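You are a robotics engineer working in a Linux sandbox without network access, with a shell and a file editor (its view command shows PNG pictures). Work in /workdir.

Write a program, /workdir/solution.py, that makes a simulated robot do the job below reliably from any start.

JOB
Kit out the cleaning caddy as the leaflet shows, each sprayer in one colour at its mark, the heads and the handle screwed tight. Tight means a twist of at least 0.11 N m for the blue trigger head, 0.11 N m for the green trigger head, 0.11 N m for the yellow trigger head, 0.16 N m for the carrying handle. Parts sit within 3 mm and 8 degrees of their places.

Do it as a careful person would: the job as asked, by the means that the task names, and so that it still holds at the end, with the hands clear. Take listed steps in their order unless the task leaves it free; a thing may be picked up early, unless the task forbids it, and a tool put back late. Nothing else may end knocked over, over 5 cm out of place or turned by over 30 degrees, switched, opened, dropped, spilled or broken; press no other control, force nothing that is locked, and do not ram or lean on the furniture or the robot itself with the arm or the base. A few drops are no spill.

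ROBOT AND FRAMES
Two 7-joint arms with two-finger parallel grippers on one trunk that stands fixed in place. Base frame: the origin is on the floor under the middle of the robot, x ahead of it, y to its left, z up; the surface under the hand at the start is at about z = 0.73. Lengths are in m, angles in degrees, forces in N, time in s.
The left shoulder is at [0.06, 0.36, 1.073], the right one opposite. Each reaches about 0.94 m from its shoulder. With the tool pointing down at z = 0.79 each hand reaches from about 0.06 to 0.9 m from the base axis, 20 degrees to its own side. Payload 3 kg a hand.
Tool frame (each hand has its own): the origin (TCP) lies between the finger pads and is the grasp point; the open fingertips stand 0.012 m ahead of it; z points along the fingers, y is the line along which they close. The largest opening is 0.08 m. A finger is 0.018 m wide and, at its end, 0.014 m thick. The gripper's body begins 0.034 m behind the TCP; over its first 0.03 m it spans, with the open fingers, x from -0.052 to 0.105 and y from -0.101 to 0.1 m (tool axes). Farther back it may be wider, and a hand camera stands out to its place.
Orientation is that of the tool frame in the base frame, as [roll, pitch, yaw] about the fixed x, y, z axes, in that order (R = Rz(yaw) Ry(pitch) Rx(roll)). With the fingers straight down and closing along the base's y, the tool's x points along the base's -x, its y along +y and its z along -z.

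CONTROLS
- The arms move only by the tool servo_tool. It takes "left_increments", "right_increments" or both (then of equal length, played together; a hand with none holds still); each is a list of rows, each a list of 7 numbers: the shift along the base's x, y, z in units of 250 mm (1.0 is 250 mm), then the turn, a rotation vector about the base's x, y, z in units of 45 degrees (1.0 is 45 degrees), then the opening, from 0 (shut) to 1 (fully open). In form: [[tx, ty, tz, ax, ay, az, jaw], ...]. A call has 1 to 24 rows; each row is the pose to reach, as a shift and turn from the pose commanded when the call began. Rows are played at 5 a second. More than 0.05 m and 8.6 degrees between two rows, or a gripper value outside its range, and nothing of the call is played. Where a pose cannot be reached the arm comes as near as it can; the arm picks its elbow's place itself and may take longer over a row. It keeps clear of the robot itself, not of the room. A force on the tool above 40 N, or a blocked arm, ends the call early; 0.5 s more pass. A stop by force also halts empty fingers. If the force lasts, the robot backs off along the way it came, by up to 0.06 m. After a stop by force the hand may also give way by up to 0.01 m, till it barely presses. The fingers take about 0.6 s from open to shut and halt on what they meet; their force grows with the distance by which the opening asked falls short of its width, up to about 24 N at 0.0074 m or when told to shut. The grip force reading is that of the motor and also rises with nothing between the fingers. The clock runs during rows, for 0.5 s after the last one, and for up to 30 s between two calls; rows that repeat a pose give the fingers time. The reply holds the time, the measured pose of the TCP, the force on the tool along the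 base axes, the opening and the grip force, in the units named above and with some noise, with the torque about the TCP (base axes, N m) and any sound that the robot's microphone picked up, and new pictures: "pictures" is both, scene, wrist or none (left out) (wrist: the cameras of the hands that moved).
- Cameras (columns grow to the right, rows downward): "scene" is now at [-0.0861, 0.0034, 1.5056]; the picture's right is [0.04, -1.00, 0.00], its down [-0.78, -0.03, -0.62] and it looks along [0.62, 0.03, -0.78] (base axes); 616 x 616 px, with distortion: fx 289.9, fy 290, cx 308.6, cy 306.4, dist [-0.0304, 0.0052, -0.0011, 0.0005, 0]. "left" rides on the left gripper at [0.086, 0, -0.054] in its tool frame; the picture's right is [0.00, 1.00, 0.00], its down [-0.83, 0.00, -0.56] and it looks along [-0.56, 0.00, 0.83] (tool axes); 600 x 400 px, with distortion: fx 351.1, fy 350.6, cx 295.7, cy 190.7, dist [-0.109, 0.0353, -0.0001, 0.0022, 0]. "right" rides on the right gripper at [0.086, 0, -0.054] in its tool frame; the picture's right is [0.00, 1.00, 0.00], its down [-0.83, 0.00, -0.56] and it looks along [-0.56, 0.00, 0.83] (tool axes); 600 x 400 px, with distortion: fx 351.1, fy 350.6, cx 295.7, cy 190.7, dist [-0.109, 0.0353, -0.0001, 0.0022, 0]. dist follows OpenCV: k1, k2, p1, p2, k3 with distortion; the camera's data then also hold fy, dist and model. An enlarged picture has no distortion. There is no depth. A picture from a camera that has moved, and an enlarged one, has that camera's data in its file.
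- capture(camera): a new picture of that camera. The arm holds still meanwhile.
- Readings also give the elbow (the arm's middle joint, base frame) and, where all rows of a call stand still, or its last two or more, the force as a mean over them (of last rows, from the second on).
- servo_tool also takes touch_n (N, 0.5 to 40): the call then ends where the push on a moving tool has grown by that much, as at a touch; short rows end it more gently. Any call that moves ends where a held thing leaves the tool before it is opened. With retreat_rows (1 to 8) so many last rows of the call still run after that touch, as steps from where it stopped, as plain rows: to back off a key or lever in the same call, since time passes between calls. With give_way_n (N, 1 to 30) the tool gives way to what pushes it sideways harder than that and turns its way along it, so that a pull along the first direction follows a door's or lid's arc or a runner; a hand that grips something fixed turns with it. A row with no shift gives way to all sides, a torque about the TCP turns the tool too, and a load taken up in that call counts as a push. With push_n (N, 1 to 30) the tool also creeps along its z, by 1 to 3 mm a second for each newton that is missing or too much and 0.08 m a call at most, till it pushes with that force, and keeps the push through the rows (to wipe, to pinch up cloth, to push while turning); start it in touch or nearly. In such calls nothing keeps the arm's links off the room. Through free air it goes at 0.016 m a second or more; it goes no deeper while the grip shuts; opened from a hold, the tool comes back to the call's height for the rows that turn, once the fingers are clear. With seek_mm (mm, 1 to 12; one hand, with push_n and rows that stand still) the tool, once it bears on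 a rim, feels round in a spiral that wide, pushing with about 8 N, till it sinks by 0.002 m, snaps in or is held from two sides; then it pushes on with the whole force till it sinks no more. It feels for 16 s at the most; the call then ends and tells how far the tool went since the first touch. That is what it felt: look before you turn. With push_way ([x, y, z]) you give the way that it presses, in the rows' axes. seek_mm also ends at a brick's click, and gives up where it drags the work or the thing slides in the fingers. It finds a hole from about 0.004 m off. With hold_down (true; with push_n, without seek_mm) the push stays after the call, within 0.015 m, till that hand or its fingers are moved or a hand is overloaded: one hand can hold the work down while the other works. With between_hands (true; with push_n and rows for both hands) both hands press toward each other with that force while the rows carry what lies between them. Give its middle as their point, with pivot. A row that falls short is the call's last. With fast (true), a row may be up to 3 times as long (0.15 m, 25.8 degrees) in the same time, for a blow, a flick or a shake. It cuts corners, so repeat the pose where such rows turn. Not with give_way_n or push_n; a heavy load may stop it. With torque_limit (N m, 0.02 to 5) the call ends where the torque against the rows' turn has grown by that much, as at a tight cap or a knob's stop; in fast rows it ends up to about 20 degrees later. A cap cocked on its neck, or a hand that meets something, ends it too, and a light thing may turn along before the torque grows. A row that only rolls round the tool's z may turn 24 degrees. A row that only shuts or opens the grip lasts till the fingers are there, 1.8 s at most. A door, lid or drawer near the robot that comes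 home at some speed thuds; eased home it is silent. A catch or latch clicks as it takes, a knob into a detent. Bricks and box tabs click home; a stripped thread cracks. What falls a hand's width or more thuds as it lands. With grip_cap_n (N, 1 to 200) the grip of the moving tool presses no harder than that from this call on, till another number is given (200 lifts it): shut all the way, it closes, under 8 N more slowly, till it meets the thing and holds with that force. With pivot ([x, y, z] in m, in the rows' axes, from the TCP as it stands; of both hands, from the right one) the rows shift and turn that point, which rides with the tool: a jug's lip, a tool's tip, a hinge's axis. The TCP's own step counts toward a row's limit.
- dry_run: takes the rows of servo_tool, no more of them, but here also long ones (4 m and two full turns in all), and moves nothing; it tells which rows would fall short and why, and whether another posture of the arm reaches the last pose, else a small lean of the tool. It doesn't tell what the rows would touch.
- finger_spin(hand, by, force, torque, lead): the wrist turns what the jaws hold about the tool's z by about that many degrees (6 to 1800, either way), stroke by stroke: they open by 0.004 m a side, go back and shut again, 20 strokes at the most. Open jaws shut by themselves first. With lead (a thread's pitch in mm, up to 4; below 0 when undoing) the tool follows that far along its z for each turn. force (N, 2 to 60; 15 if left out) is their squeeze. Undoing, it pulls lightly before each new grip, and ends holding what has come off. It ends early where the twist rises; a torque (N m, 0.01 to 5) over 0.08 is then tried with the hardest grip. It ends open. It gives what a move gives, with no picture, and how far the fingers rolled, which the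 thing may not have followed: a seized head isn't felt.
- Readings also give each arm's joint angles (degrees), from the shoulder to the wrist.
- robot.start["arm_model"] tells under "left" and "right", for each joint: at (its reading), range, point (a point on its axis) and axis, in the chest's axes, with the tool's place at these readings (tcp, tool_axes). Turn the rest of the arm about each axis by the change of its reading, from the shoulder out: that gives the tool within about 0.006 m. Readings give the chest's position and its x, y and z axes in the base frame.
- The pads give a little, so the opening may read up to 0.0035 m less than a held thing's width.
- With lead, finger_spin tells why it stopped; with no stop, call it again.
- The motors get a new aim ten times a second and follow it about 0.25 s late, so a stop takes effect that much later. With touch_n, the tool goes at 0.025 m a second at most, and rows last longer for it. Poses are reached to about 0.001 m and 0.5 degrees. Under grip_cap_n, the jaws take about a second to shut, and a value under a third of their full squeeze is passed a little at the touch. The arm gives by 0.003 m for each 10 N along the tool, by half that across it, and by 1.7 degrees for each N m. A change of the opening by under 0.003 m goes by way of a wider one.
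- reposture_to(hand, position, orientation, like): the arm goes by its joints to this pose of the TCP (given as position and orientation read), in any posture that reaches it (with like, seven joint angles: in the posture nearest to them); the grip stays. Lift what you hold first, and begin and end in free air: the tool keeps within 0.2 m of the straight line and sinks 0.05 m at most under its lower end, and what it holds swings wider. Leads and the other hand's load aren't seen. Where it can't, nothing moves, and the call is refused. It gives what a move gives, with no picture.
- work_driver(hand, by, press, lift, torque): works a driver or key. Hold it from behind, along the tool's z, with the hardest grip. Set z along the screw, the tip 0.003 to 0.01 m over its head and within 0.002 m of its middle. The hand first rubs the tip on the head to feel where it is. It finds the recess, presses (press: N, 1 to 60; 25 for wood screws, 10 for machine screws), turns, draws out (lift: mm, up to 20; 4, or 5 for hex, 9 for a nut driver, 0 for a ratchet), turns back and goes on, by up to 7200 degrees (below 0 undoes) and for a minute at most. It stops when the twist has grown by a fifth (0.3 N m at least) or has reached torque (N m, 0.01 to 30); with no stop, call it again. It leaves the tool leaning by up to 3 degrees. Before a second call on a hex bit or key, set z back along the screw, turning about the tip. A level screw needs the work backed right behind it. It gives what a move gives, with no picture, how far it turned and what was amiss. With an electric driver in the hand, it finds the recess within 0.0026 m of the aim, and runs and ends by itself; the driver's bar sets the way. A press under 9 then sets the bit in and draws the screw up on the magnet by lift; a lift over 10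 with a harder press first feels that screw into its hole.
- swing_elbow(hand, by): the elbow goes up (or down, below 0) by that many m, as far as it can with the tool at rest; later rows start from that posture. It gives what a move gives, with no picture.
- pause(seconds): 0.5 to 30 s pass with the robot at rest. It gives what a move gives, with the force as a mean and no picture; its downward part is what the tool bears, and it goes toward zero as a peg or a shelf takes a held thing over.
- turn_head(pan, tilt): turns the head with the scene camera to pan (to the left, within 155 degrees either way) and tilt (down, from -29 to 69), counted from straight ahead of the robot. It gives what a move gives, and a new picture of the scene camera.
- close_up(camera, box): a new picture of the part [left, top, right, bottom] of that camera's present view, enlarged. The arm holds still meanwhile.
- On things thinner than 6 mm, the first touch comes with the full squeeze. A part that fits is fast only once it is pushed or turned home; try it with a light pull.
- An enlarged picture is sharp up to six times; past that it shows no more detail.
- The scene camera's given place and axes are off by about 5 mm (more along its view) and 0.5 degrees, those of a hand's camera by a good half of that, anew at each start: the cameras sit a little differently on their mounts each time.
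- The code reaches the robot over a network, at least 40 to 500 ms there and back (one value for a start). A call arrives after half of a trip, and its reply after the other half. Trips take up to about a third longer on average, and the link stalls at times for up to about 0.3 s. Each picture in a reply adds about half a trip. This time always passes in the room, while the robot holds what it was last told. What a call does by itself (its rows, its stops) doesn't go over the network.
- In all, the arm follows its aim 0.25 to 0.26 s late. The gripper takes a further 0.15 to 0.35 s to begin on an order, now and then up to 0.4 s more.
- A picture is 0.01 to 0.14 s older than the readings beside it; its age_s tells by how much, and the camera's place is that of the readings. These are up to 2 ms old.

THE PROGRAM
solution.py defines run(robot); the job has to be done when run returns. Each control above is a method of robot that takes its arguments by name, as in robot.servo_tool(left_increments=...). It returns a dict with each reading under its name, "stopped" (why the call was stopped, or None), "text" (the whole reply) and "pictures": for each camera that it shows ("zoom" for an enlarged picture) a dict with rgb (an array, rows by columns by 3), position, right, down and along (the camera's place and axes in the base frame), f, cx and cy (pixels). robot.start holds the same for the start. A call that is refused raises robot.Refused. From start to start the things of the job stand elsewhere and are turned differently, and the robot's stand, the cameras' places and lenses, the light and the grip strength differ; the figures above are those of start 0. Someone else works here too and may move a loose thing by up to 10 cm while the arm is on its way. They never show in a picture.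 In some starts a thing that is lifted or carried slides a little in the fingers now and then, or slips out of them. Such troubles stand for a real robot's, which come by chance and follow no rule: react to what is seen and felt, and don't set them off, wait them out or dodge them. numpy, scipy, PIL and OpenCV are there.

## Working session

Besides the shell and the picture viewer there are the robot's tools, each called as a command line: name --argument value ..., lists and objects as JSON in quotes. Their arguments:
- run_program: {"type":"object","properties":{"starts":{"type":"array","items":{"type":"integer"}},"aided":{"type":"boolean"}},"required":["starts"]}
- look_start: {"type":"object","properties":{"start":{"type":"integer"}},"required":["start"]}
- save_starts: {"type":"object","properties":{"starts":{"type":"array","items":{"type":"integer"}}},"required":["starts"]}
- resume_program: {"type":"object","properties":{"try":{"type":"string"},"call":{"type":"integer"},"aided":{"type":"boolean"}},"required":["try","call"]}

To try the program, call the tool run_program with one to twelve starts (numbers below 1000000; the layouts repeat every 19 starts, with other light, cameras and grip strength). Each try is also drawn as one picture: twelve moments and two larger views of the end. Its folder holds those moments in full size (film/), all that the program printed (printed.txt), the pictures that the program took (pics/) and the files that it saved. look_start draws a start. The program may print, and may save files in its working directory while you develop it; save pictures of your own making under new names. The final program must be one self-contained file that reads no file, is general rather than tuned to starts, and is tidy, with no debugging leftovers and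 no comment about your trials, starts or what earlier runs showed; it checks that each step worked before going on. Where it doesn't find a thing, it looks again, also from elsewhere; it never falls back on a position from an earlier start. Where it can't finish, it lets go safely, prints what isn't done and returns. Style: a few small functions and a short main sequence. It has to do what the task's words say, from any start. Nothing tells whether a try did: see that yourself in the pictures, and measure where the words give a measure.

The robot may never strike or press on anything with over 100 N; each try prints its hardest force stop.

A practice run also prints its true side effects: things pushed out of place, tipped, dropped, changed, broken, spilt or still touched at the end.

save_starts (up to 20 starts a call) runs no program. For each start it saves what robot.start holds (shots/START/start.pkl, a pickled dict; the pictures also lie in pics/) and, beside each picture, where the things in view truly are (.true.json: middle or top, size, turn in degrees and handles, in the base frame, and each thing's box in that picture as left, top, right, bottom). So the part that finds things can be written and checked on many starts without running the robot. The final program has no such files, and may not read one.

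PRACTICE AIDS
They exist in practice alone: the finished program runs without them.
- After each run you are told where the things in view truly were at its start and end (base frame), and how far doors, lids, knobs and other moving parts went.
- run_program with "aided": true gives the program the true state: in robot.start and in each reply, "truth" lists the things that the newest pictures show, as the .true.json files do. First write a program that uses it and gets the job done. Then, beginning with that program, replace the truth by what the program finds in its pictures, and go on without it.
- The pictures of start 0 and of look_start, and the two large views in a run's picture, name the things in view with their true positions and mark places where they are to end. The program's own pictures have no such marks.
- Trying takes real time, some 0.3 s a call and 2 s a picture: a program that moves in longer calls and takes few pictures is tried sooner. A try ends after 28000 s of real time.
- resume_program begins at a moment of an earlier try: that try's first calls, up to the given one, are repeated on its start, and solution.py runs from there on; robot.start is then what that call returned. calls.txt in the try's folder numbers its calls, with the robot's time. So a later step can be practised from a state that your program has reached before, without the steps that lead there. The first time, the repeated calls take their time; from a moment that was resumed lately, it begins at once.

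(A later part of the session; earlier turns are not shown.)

run_program --starts '[12,1]' --aided true

```text
start 12: the program ran to its end; ended at 371 s after 93 calls; force stops 0; side effects: none; picture: runs/017_start12/film.png
truly, at the start (base frame, m): cleaning caddy middle [0.645, -0.006, 0.751], turned 25.0 degrees; blue-banded bottle middle [0.478, 0.211, 0.782], turned 18.0 degrees; blue neck ring middle [0.43, 0.069, 0.734], turned 108.0 degrees; dip tube middle [0.676, 0.293, 0.797], turned -98.0 degrees; green-banded bottle middle [0.505, 0.328, 0.782], turned 160.0 degrees; green neck ring middle [0.514, 0.471, 0.734], turned 39.0 degrees; dip tube middle [0.669, 0.244, 0.797], turned -98.0 degrees; yellow-banded bottle middle [0.767, 0.304, 0.782], turned 131.0 degrees; yellow neck ring middle [0.418, 0.325, 0.734], turned -178.0 degrees; dip tube middle [0.662, 0.194, 0.797], turned -98.0 degrees; pumice block middle [0.589, -0.312, 0.748], turned -109.0 degrees; round scrubbing brush middle [0.564, -0.408, 0.76], turned 82.0 degrees; small orange funnel middle [0.515, -0.272, 0.759], turned 19.0 degrees; blue trigger head middle [0.398, -0.273, 0.756], turned -24.0 degrees; green trigger head middle [0.439, -0.386, 0.756], turned -23.0 degrees; yellow trigger head middle [0.48, -0.18, 0.756], turned 10.0 degrees
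truly, at the end (base frame, m): cleaning caddy middle [0.645, -0.006, 0.751], turned 25.0 degrees; blue-banded bottle middle [0.478, 0.211, 0.782], turned 18.0 degrees; blue neck ring middle [0.43, 0.069, 0.734], turned 108.0 degrees; dip tube middle [0.676, 0.293, 0.797], turned -98.0 degrees; green-banded bottle middle [0.505, 0.328, 0.782], turned 160.0 degrees; green neck ring middle [0.514, 0.471, 0.734], turned 39.0 degrees; dip tube middle [0.669, 0.244, 0.797], turned -98.0 degrees; yellow-banded bottle middle [0.767, 0.304, 0.782], turned 131.0 degrees; yellow neck ring middle [0.418, 0.325, 0.734], turned -178.0 degrees; dip tube middle [0.662, 0.194, 0.797], turned -98.0 degrees; pumice block middle [0.589, -0.312, 0.748], turned -109.0 degrees; round scrubbing brush middle [0.564, -0.408, 0.76], turned 82.0 degrees; small orange funnel middle [0.515, -0.272, 0.759], turned 19.0 degrees; blue trigger head middle [0.398, -0.273, 0.756], turned -24.0 degrees; green trigger head middle [0.439, -0.386, 0.756], turned -23.0 degrees; yellow trigger head middle [0.48, -0.18, 0.756], turned 10.0 degrees

start 1: the program ran to its end; ended at 340 s after 91 calls; force stops 0; side effects: none; picture: runs/017_start1/film.png
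truly, at the start (base frame, m): cleaning caddy middle [0.439, 0.038, 0.751], turned -6.0 degrees; blue-banded bottle middle [0.602, 0.206, 0.782], turned 107.0 degrees; blue neck ring middle [0.324, 0.37, 0.734], turned -81.0 degrees; dip tube middle [0.63, 0.467, 0.797], turned -118.0 degrees; green-banded bottle middle [0.395, 0.4, 0.782], turned 131.0 degrees; green neck ring middle [0.387, 0.193, 0.734], turned -138.0 degrees; dip tube middle [0.606, 0.423, 0.797], turned -118.0 degrees; yellow-banded bottle middle [0.398, 0.3, 0.782], turned 2.0 degrees; yellow neck ring middle [0.476, 0.174, 0.734], turned 62.0 degrees; dip tube middle [0.582, 0.379, 0.797], turned -118.0 degrees; pumice block middle [0.577, -0.155, 0.748], turned -90.0 degrees; round scrubbing brush middle [0.597, -0.276, 0.76], turned 79.0 degrees; small orange funnel middle [0.492, -0.312, 0.759], turned -177.0 degrees; blue trigger head middle [0.49, -0.134, 0.756], turned -29.0 degrees; green trigger head middle [0.343, -0.309, 0.756], turned -159.0 degrees; yellow trigger head middle [0.362, -0.118, 0.756], turned -165.0 degrees
truly, at the end (base frame, m): cleaning caddy middle [0.439, 0.038, 0.751], turned -6.0 degrees; blue-banded bottle middle [0.602, 0.206, 0.782], turned 107.0 degrees; blue neck ring middle [0.324, 0.37, 0.734], turned -81.0 degrees; dip tube middle [0.63, 0.467, 0.797], turned -118.0 degrees; green-banded bottle middle [0.395, 0.4, 0.782], turned 131.0 degrees; green neck ring middle [0.387, 0.193, 0.734], turned -138.0 degrees; dip tube middle [0.606, 0.423, 0.797], turned -118.0 degrees; yellow-banded bottle middle [0.398, 0.3, 0.782], turned 2.0 degrees; yellow neck ring middle [0.476, 0.174, 0.734], turned 62.0 degrees; dip tube middle [0.582, 0.379, 0.797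], turned -118.0 degrees; pumice block middle [0.577, -0.155, 0.748], turned -90.0 degrees; round scrubbing brush middle [0.597, -0.276, 0.76], turned 79.0 degrees; small orange funnel middle [0.492, -0.312, 0.759], turned -177.0 degrees; blue trigger head middle [0.49, -0.134, 0.756], turned -29.0 degrees; green trigger head middle [0.3, -0.28, 0.756], turned -148.0 degrees; yellow trigger head middle [0.362, -0.118, 0.756], turned -165.0 degrees
```

```bash
cd /workdir && ls && cat build.sh && wc src/* && cat src/a_shapes.py
```

```text
build.sh
dev
pics
runs
shots
solution.py
src
start0
#!/bin/bash
cd /workdir
cat src/a_shapes.py src/b_vision.py src/c_arm.py src/d_cell.py src/e_work.py src/z_debug.py > solution.py
if [ -n "$1" ]; then echo "RESUME = ('$1', $2)" >> solution.py; fi
python -m pyflakes solution.py 2>/dev/null | grep -v "redefinition\|multiple imports"; python -c "import solution"
  274  1339 10776 src/a_shapes.py
  270  1760 13891 src/b_vision.py
  183  1123  9256 src/c_arm.py
  222  1443 11523 src/d_cell.py
  249  1363 11257 src/e_work.py
   83   640  5297 src/z_debug.py
 1281  7668 62000 total
"""Kit out the cleaning caddy: bottles, neck rings, dip tubes, trigger heads, handle, accessories.

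Every thing is modelled as a few convex solids. The same models serve to find it in the
pictures (by colour, then by its edges) and to keep the hands clear of it. Models are written
in mm about the middle of the thing's foot; all else is in m, degrees and the base frame.
"""
import itertools
from collections import namedtuple
from functools import lru_cache

import cv2
import numpy as np
from scipy.spatial import ConvexHull
from scipy.spatial.transform import Rotation

TABLE = 0.73
UP = np.array([0.0, 0.0, 1.0])
COLOURS = ("blue", "green", "yellow")


class Trouble(Exception):
    """A step did not work out."""


# ---------------------------------------------------------------- geometry

def frame(position=(0, 0, 0), yaw=0.0, axes=None):
    pose = np.eye(4)
    cos, sin = np.cos(np.radians(yaw)), np.sin(np.radians(yaw))
    pose[:3, :3] = [[cos, -sin, 0], [sin, cos, 0], [0, 0, 1]] if axes is None else axes
    pose[:3, 3] = position
    return pose


def nudge(change):
    """The frame of a small shift (mm) and turn (degrees)."""
    return frame(change[:3] / 1000, axes=cv2.Rodrigues(np.radians(change[3:6]))[0])


def carry(pose, points):
    return points @ pose[:3, :3].T + pose[:3, 3]


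def unit(v):
    return v / (np.linalg.norm(v, axis=-1, keepdims=True) + 1e-12)


def wrap(angle, period=360):
    return (angle + period / 2) % period - period / 2


def yaw_of(pose):
    return np.degrees(np.arctan2(pose[1, 0], pose[0, 0]))


def tilt_of(pose):
    return np.degrees(np.arccos(np.clip(pose[2, 2], -1, 1)))


class Solid:
    """A convex piece of one colour. A flat one is a mark or an opening in a surface."""

    def __init__(self, colour, corners):
        self.colour = colour
        self.corners = np.array(corners, float) / 1000
        self.flat = np.ptp(self.corners, axis=0).min() < 3e-4
        self.hull = ConvexHull(self.corners)
        self.planes = np.unique(self.hull.equations.round(6), axis=0)

    def distance(self, points):
        return (points @ self.planes[:, :3].T + self.planes[:, 3]).max(-1)

    def gap(self, points):
        """How far the nearest of the points is, told up to 0.035 m."""
        for axis, (low, high) in enumerate(zip(self.corners.min(0) - 0.035, self.corners.max(0) + 0.035)):
            points = points[(points[:, axis] > low) & (points[:, axis] < high)]
        return self.distance(points).min(initial=0.035)

    def hides(self, eye, points):
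        """Which points lie behind this piece, seen from the eye."""
        start = self.planes[:, :3] @ eye + self.planes[:, 3] + 2e-4
        rate = (points - eye) @ self.planes[:, :3].T + 1e-12
        reach = -start / rate
        enter = np.where(rate < 0, reach, 0).max(1)
        return enter < np.where(rate > 0, reach, 1).min(1).clip(max=1)

    def edges(self, spacing):
        """Rows of: a point on an edge, the edge's direction, the normals of its two faces."""
        normals, rows = self.hull.equations[:, :3], []
        for face, (corners, beside) in enumerate(zip(self.hull.simplices, self.hull.neighbors)):
            for k, other in enumerate(beside):
                a, b = self.corners[np.delete(corners, k)]
                length = np.linalg.norm(b - a)
                if other > face and normals[face] @ normals[other] < 0.9999 and length > 5e-4:
                    count = int(length / spacing) + 1
                    rows += [[a + (b - a) * (i + 0.5) / count, (b - a) / length,
                              normals[face], normals[other]] for i in range(count)]
        return np.array(rows)

    def skin(self, spacing):
        """Points spread over the surface, and their normals."""
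        faces = self.corners[self.hull.simplices]
        area = np.linalg.norm(np.cross(faces[:, 1] - faces[:, 0], faces[:, 2] - faces[:, 0]), axis=1)
        count = max(12, int(area.sum() / 2 / spacing ** 2))
        which = np.searchsorted(np.cumsum(area), (np.arange(count) + 0.5) / count * area.sum())
        mix = np.random.default_rng(0).dirichlet([1, 1, 1], count)
        return np.einsum("nk,nkd->nd", mix, faces[which]), self.hull.equations[which, :3]


def lathe(*profile, at=(0, 0), sides=32):
    """Corners of a body of revolution, from (radius, height) pairs."""
    turn = np.arange(sides) * 2 * np.pi / sides
    return np.array([[at[0] + r * np.cos(a), at[1] + r * np.sin(a), z] for r, z in profile for a in turn])


def box(x, y, z):
    return np.array(list(itertools.product(x, y, z)), float)


def square(width, depth, z, at=(0, 0), radius=0):
    """Corners of an upright box with rounded upright edges."""
    corners = [(at[0] + i * (width / 2 - radius), at[1] + j * (depth / 2 - radius))
               for i in (-1, 1) for j in (-1, 1)]
    return np.vstack([lathe(*[(radius, h) for h in z], at=c, sides=16 if radius else 1) for c in corners])


def level(corners, height):
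    """Lay an upright body down along x, at this height."""
    return corners[:, [2, 0, 1]] + [0, 0, height]


class Shape:
    """A thing's solids, with sample points on its edges and on its outer surface."""

    def __init__(self, *pieces, period=0, yaws=None):
        self.solids = [Solid(*piece) for piece in pieces]
        self.period = period  # the turn after which it looks the same; 0 for a round thing
        self.yaws = yaws or (0, period)
        self.corners = np.vstack([s.corners for s in self.solids])
        self.top = self.corners[:, 2].max()
        self.radius = np.linalg.norm(self.corners[:, :2], axis=1).max()
        size = np.linalg.norm(np.ptp(self.corners, axis=0))
        self.edges = np.vstack([s.edges(size / 40) for s in self.solids])
        self.skin = {}
        for solid in self.solids:
            points, normals = solid.skin(np.clip(size / 25, 0.002, 0.009))
            bare = np.all([s.distance(points + 1e-4 * normals) > 0 for s in self.solids], axis=0)
            self.skin.setdefault(solid.colour, []).extend(zip(points[bare], normals[bare]))
        self.skin = {colour: np.array(rows) for colour, rows in self.skin.items()}
        self.cloud = np.vstack([self.edges[:, 0]] + [rows[:, 0] for rows in self.skin.values()])


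# ---------------------------------------------------------------- the things

SOCKETS = {"blue": (-100, 40), "green": (0, 40), "yellow": (100, 40)}
STUD, BOSS, BRUSH_POCKET, PUMICE_POCKET = (0, -25), (50, -47), (110, -40), (-100, -40)


def caddy_shape():
    top = (30, 30.15)
    return Shape(
        ("wood", square(300, 160, (0, 30))),
        *[(colour, square(40, 10, top, (x, 7.25))) for colour, (x, _) in SOCKETS.items()],
        *[(None, square(46.3, 46.3, top, at)) for at in SOCKETS.values()],
        (None, square(62.4, 37.5, top, PUMICE_POCKET)),
        (None, square(49.3, 49.3, top, BRUSH_POCKET)),
        (None, lathe((4, 30), (4, 41), at=STUD, sides=12)),
        period=360)


def rack_shape():
    return Shape(
        ("wood", square(180, 76, (0, 6))),
        ("wood", square(160, 44, (100, 106))),
        *[("wood", square(8, 44, (6, 100), (x, 0))) for x in (-76, 76)],
        period=180)


def leaflet_shape():
    def sheet(corners, *depths):
        return [[0.495 * up + 0.869 * d - 75, y, 0.869 * up - 0.495 * d + 2] for y, up in corners for d in depths]

    return Shape(("print", sheet(itertools.product((-209, 209), (3, 305)), 0, 3)),
                 ("wood", sheet(itertools.product((-164, -38), (15, 83)), -0.5, 0)),
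                 ("wood", sheet([(185, 245), (105, 232), (112, 200), (196, 218)], -0.5, 0)),
                 period=360, yaws=(-40, 40))


def bottle_shape(colour):
    return Shape(
        (colour, square(44.4, 44.4, (31, 61), radius=6)),
        (None, np.vstack([square(44, 44, (0, 74), radius=6), square(38, 38, (78,), radius=5)])),
        ("white", lathe((13.3, 78), (13.3, 104))),
        (None, lathe((10.5, 104), (10.5, 104.15))),
        period=90)


def ring_shape(colour):
    return Shape((colour, lathe((18.7, 0), (18.7, 7.4), (18.1, 8))),
                 (None, lathe((14.2, 8), (14.2, 8.15))))


def tube_shape():
    return Shape(("white", lathe((12.5, 90), (12.5, 92))),
                 ("white", lathe((6, 92), (6, 101), (5, 102))),
                 ("white", lathe((3, 0), (3, 90), sides=12)))


def head_shape(colour):
    side = np.array([(-32, 52.5), (8, 52.5), (21.5, 46.5), (24.7, 37), (16, 31), (-10, 31), (-32, 38)])
    middle = side.mean(0)
    body = [[x, y, z] for y, size in ((8, 1), (9.8, 0.93), (-8, 1), (-9.8, 0.93))
            for x, z in middle + (side - middle) * [0.5 + size / 2, size]]
    return Shape(
        (colour, body),
        (colour, lathe((16.5, 0), (16.5, 19), (15, 20.5))),
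        (colour, lathe((10, 20.5), (10, 31))),
        ("white", level(lathe((6.5, -32), (6.5, -40), (4.5, -42), sides=16), 45.5)),
        (None, [[x, y, z] for x, z in ((-29, 37), (-22, 35), (-36, 12), (-30, 10)) for y in (-4.5, 4.5)]),
        period=360)


def handle_shape():
    return Shape(("black", level(lathe((8, -40), (9, -39), (9, 39), (8, 40), sides=24), 147)),
                 ("black", lathe((7, 10), (7, 140), sides=24)),
                 ("black", lathe((20, 0), (20, 9), (19, 10))),
                 period=180)


def funnel_shape():
    return Shape(("orange", lathe((25, 0), (25, 8), (6.3, 38))),
                 ("orange", lathe((6.3, 38), (5.6, 58))))


def brush_shape():
    return Shape(("wood", lathe((23, 17), (23, 30), (20, 33))),
                 ("wood", lathe((10.5, 33), (10.5, 44))),
                 ("wood", lathe((11, 42), (14.5, 45), (15.5, 50), (15, 55), (12, 59), (8, 60))),
                 (None, lathe((22, 0), (21, 17))))


def pumice_shape():
    return Shape(("stone", square(60, 35, (0, 36), radius=1.5)), period=180)


class Thing:
    """A thing and where it is believed to be: in the room, or on what carries it."""

    def __init__(self, name, shape):
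        self.name, self.shape = name, shape
        self.carrier, self.place = None, None

    @property
    def pose(self):
        return self.place if self.carrier is None else self.carrier.pose @ self.place

    @pose.setter
    def pose(self, pose):
        self.place = pose if self.carrier is None else np.linalg.inv(self.carrier.pose) @ pose

    def copy(self, pose=None):
        twin = Thing(self.name, self.shape)
        twin.place = self.pose if pose is None else pose
        return twin

    def rest_on(self, carrier):
        pose = self.pose
        self.carrier = carrier
        self.pose = pose

    def hides(self, eye, points):
        back = np.linalg.inv(self.pose)
        eye, points = carry(back, eye), carry(back, points)
        return np.any([s.hides(eye, points) for s in self.shape.solids if not s.flat], axis=0)
```

```bash
cd /workdir && cat src/b_vision.py
```

```text
# ---------------------------------------------------------------- seeing

def ramp(value, low, high):
    return np.clip((value - low) / (high - low), 0, 1)


def closed(image, size):
    return cv2.morphologyEx(image, cv2.MORPH_CLOSE, np.ones((size, size), np.uint8))


def sample(image, pixels):
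    batches = np.array_split(pixels.astype(np.float32), len(pixels) // 30000 + 1)
    return np.vstack([cv2.remap(image, batch, None, cv2.INTER_LINEAR) for batch in batches])


class View:
    """A picture with its camera, and how well each of its pixels fits each colour."""

    def __init__(self, picture, mount=np.zeros(7), fingers=()):
        axes = np.array([picture[k] for k in ("right", "down", "along")]).T
        self.given = frame(picture["position"], axes=Rotation.from_matrix(axes).as_matrix())
        self.mount, self.fingers = mount, list(fingers)
        self.focal = np.array([picture["f"], picture.get("fy", picture["f"])])
        self.centre = np.array([picture["cx"], picture["cy"]])
        self.lens = picture.get("dist", np.zeros(5))
        rgb = cv2.GaussianBlur(picture["rgb"].astype(np.float32), (0, 0), 0.7)
        self.size = np.array(rgb.shape[1::-1])
        rgb /= self.table_colour(rgb)
        shade = np.log(rgb + 0.15)
        self.contrast = 2 * shade - shade.mean(2, keepdims=True)
        self.colours = self.sort_colours(rgb)

    @property
    def eye(self):
        return carry(self.given, self.mount[:3] / 1000)

    def pixels(self, points, mount=None):
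        mount = self.mount if mount is None else mount
        camera = self.given @ nudge(mount)
        x, y, z = np.moveaxis((points - camera[:3, 3]) @ camera[:3, :3], -1, 0)
        z = np.maximum(z, 1e-3) / (1 + mount[6] / 100)
        x, y = np.clip(x / z, -1.6, 1.6), np.clip(y / z, -1.6, 1.6)
        k1, k2, p1, p2, _ = self.lens
        r = x * x + y * y
        bulge = 1 + r * (k1 + k2 * r) + 2 * (p1 * y + p2 * x)
        return np.stack([x * bulge + p2 * r, y * bulge + p1 * r], -1) * self.focal + self.centre

    def inside(self, pixels):
        return ((pixels > 2) & (pixels < self.size - 3)).all(-1)

    def table_colour(self, rgb):
        """The colour of the grey table top, which serves as the white balance."""
        pixels = self.pixels(box(np.arange(0.2, 0.9, 0.01), np.arange(-0.6, 0.6, 0.01), [TABLE]))
        pixels = pixels[self.inside(pixels)].astype(int)
        seen = rgb[pixels[:, 1], pixels[:, 0]] if len(pixels) > 50 else rgb.reshape(-1, 3)[::50]
        purity = np.ptp(seen, axis=1) / (seen.max(1) + 1)
        return np.median(seen[purity <= max(0.27, np.percentile(purity, 15))], axis=0) + 1

    @staticmethod
    def sort_colours(rgb):
        hue, purity, value = cv2.split(cv2.cvtColor(rgb, cv2.COLOR_RGB2HSV))
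        grey, lit = ramp(purity, 0.3, 0.18), ramp(value, 0.12, 0.25)
        speckle = np.sqrt(abs(cv2.cornerMinEigenVal(np.log(rgb.mean(2) + 0.1), 7))) + 1e-6
        white, ink = ramp(value, 1.1, 1.3) * grey, closed(value, 7) > 1.16 * value + 0.02
        return {
            "blue": ramp(abs(hue - 218), 35, 20) * ramp(purity, 0.25, 0.45) * lit,
            "green": ramp(abs(hue - 142), 50, 30) * ramp(purity, 0.15, 0.35) * lit,
            "yellow": ramp(abs(hue - 49), 12, 9) * ramp(purity, 0.25, 0.45) * lit,
            "orange": ramp(abs(hue - 14), 11, 8) * ramp(purity, 0.4, 0.6),
            "wood": ramp(abs(hue - 31.5), 10, 7) * ramp(purity, 0.22, 0.38),
            "black": ramp(value, 0.7, 0.52) * ramp(purity, 0.4, 0.25),
            "white": white,
            "print": closed(ramp(cv2.blur(1.0 * ink, (25, 25)), 0.02, 0.08) * closed(white, 25), 61),
            "stone": ramp(speckle / np.median(speckle), 1.5, 3) * grey * ramp(abs(value - 0.9), 0.6, 0.45)}

    def cover(self, thing, margin):
        """The pixels that a thing takes up."""
        mask = np.zeros(self.size[::-1], np.uint8)
        for solid in thing.shape.solids:
            points = carry(thing.pose, np.vstack([solid.corners, solid.corners.mean(0)]))
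            if ((points - self.eye) @ self.given[:3, 2]).min() > 0.01:
                cv2.fillConvexPoly(mask, cv2.convexHull(self.pixels(points).round().astype(np.int32)), 1)
        return cv2.dilate(mask, np.ones((2 * margin + 1,) * 2, np.uint8)) > 0


def outline(view, thing, others):
    """The points of the thing's edges that show in this view, and the edges' directions."""
    pose = thing.pose
    points = carry(pose, thing.shape.edges[:, 0])
    along, face, other = np.moveaxis(thing.shape.edges[:, 1:] @ pose[:3, :3].T, 1, 0)
    towards = unit(view.eye - points)
    a, b = (face * towards).sum(1), (other * towards).sum(1)
    crease = (np.minimum(a, b) > 0.15) & ((face * other).sum(1) < 0.5)
    shows = ((a * b < 0) | crease) & view.inside(view.pixels(points))
    points, along, towards = points[shows], along[shows], towards[shows]
    outwards = unit(face + other)[shows]
    for blocker in [thing, *others, *view.fingers]:
        if len(points):
            shows = ~blocker.hides(view.eye, points + 3e-4 * outwards)
            points, along, outwards = points[shows], along[shows], outwards[shows]
    return points, along


def edge_profiles(view, points, along, steps):
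    """The model points' pixels, the normals of their edges, and the contrast at steps along these."""
    pixels = view.pixels(points)
    across = unit(view.pixels(points + 1e-4 * along) - pixels)[:, ::-1] * [1, -1]
    lines = pixels[:, None] + np.r_[steps[0] - 0.5, steps, steps[-1] + 0.5][:, None] * across[:, None]
    sideways = across[:, None, ::-1] * [1, -1]
    profile = sum(sample(view.contrast, lines + k * sideways) for k in (-1, 0, 1)) / 3
    return pixels, across, np.linalg.norm(profile[:, 2:] - profile[:, :-2], axis=2)


def nearest_edges(view, points, along, reach):
    """For each model point, the picture's edge within reach (px): its pixel, normal and strength."""
    steps = np.arange(-np.ceil(reach) - 1, np.ceil(reach) + 1.1, 0.5)
    pixels, across, slope = edge_profiles(view, points, along, steps)
    before, here, after, steps = slope[:, :-2], slope[:, 1:-1], slope[:, 2:], steps[1:-1]
    merit = np.sqrt(here) * ((here >= before) & (here > after)) * np.exp(-(steps / reach) ** 2)
    best = np.arange(len(points)), merit.argmax(1)
    bend = np.minimum(before[best] - 2 * here[best] + after[best], -1e-6)
    offset = steps[best[1]] + 0.25 * np.clip((before[best] - after[best]) / bend, -1, 1)
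    return pixels + offset[:, None] * across, across, ramp(here[best], 0.015, 0.08) * (merit[best] > 0)


def snap(thing, views, others, limits, about=None):
    """Of many shifts within limits (mm, degrees), make the one that lays the most edges on edges."""
    about = thing.pose if about is None else about
    tries = np.random.default_rng(0).uniform(-1, 1, (6000, 6)) * limits
    score, steps = np.zeros(len(tries)), np.arange(-50, 50.1, 0.5)
    for view in views:
        points, along = outline(view, thing, others)
        if len(points) > 8:
            points, along = points[::len(points) // 150 + 1], along[::len(points) // 150 + 1]
            pixels, across, slope = edge_profiles(view, points, along, steps)
            strength = cv2.GaussianBlur(ramp(slope, 0.015, 0.1), (9, 1), 2)
            slopes = [((view.pixels(carry(about @ nudge(way) @ np.linalg.inv(about), points)) - pixels) * across).sum(1)
                      for way in np.eye(6)]
            index = np.clip(2 * (tries @ slopes - steps[0]) + 0.5, 0, len(steps) - 1).astype(int)
            score += strength[np.arange(len(points)), index].sum(1)
    if score.any():
        thing.pose = about @ nudge(tries[score.argmax()]) @ np.linalg.inv(about) @ thing.pose


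STANDING = (20, 20, 0, 0, 0, 20)
REACH = (5, 3, 2, 1.2, 0.8, 0.8)


def fit(thing, views, others, slack=STANDING, about=None, reach=REACH):
    """Shift the thing until its edges lie on those in the pictures; return the share that does.

    slack tells how far (mm, degrees) it may shift and turn in the frame about; seven more values
    let the camera's mount give as well. reach tells how far (mm) an edge is sought in each round.
    """
    start, about = thing.pose, thing.pose if about is None else about
    slack = np.r_[slack, np.zeros(13 - len(slack))]
    mount, change = views[0].mount, np.zeros(13)
    free = np.eye(13)[slack > 0] * slack

    def moved(by):
        return about @ nudge(by) @ np.linalg.inv(about) @ start

    def misses(by):
        return np.concatenate([
            ((view.pixels(carry(moved(by), points), view.mount + by[6:] - change[6:]) - pixels) * across).sum(1)
            for view, points, pixels, across, _, _ in matches])

    for span in reach:
        matches = []
        for view in views:
            points, along = outline(view, thing, others)
            if len(points) > 8:
                within = max(1.5, span / 1000 * view.focal[0] / np.linalg.norm(points.mean(0) - view.eye))
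                matches.append((view, carry(np.linalg.inv(thing.pose), points),
                                *nearest_edges(view, points, along, within), np.full(len(points), within)))
        if not matches:
            thing.pose = start
            return 0.0
        strength, within = (np.concatenate([m[k] for m in matches]) for k in (4, 5))
        miss, step = misses(change), np.zeros(len(free))
        slopes = np.array([misses(change + 1e-3 * way) - miss for way in free]).T * 1e3
        for _ in range(4):
            weight = strength / (1 + (3 * (miss + slopes @ step) / within) ** 2) / within ** 2
            step = -np.linalg.solve(slopes.T @ (weight[:, None] * slopes) + np.eye(len(free)),
                                    slopes.T @ (weight * miss) + change[slack > 0] / slack[slack > 0])
        change = change + step @ free
        thing.pose = moved(change)
        if slack[6:].any():
            for view in views:
                view.mount = mount + change[6:]
    return float(np.mean(strength * (abs(miss + slopes @ step) < 0.6 * within)))


def evidence(view, thing, others):
    """Per colour of the thing, a map from -1 (another colour) to 1; 0 where other things show."""
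    free = np.ones(view.size[::-1], bool)
    for other in [*others, *view.fingers]:
        free &= ~view.cover(other, 3)
    return {c: (2 * view.colours[c] - 1) * free for c in thing.shape.skin if c}


def likeness(thing, view, maps, poses, halo=True):
    """How well the picture's colours fit the thing at each of these poses."""
    main = thing.shape.solids[0].colour
    axes, places = poses[:, :3, :3].transpose(0, 2, 1), poses[:, None, :3, 3]
    total = 0
    for colour, image in maps.items():
        skin = thing.shape.skin[colour]
        skin = skin[::len(skin) // (70 if colour == main else 12) + 1]
        points = skin[:, 0] @ axes + places
        facing = np.maximum(((skin[:, 1] @ axes) * unit(view.eye - points)).sum(2), 0)
        share = 1 if len(maps) == 1 else 0.65 if colour == main else 0.35 / (len(maps) - 1)
        total += share * (facing * sample(image, view.pixels(points))).sum(1) / (facing.sum(1) + len(skin) / 20)
    if not halo:
        return total
    around = lathe((1.1 * thing.shape.radius + 0.006, thing.shape.skin[main][:, 0, 2].mean()), sides=12)
    return total - np.maximum(sample(maps[main], view.pixels(around @ axes + places)), 0).mean(1)


def upright_poses(rows):
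    """Poses on the table from rows of x, y and yaw."""
    poses = np.tile(frame((0, 0, TABLE)), (len(rows), 1, 1))
    poses[:, :3, :3] = Rotation.from_euler("z", rows[:, 2:], degrees=True).as_matrix()
    poses[:, :2, 3] = rows[:, :2]
    return poses


def search(thing, views, others, area):
    """The likeliest few poses of the thing, standing on the table within area, each with its score."""
    shape, main = thing.shape, thing.shape.solids[0].colour
    step = np.clip(shape.radius / 6, 0.004, 0.02)
    turn = np.degrees(step / shape.radius) if shape.period else 0
    heights = TABLE + np.percentile(shape.skin[main][:, 0, 2], (10, 50, 90))
    spots = box(np.arange(*area[0], step), np.arange(*area[1], step), heights).reshape(-1, 3, 3)
    maps, likely = [evidence(view, thing, others) for view in views], 0
    for view, image in zip(views, maps):
        pixels, present = view.pixels(spots), np.maximum(image[main], 0)
        width = int(0.6 * shape.radius * view.focal[0] / np.linalg.norm(view.eye - sighted(view))) * 2 + 1
        near = cv2.blur(present, (width, width)) - cv2.blur(present, (3 * width,) * 2)
        likely = likely + np.minimum(sample(near, pixels), 0.25).sum(1)
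    spots = spots[np.argsort(-likely)[:400], 0, :2]

    def ranked(rows):
        score = np.zeros(len(rows))
        for view, image in zip(views, maps):
            middle = view.pixels(np.c_[rows[:, :2], np.full(len(rows), TABLE)])
            shows = np.flatnonzero((abs(middle - view.size / 2) < 0.7 * view.size).all(1))
            if len(shows):
                score[shows] += likeness(thing, view, image, upright_poses(rows[shows]))
        order = np.argsort(-score)
        return rows[order], score[order]

    yaws = np.arange(*shape.yaws, turn) if turn else [0]
    rows, _ = ranked(np.array([(*spot, yaw) for spot in spots for yaw in yaws]))
    found = []
    while len(rows) and len(found) < 5:
        best = rows[:1]
        rows = rows[(abs(rows - best)[:, :2].max(1) > 1.5 * step) | (abs(wrap(rows[:, 2] - best[0, 2], shape.period or 1)) > 2.5 * turn)]
        for scale in (1 / 2, 1 / 2, 1 / 4, 1 / 8):
            best, score = ranked(best[0] + np.unique(box(*[(-1, 0, 1)] * 3) * [step, step, turn], axis=0) * scale)
        found.append((score[0], upright_poses(best)[0]))
    return sorted(found, key=lambda pair: -pair[0])


def sighted(view):
    """The point of the table in the middle of the picture."""
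    along = view.given[:3, 2]
    return view.eye + along * (TABLE - view.eye[2]) / along[2]
```

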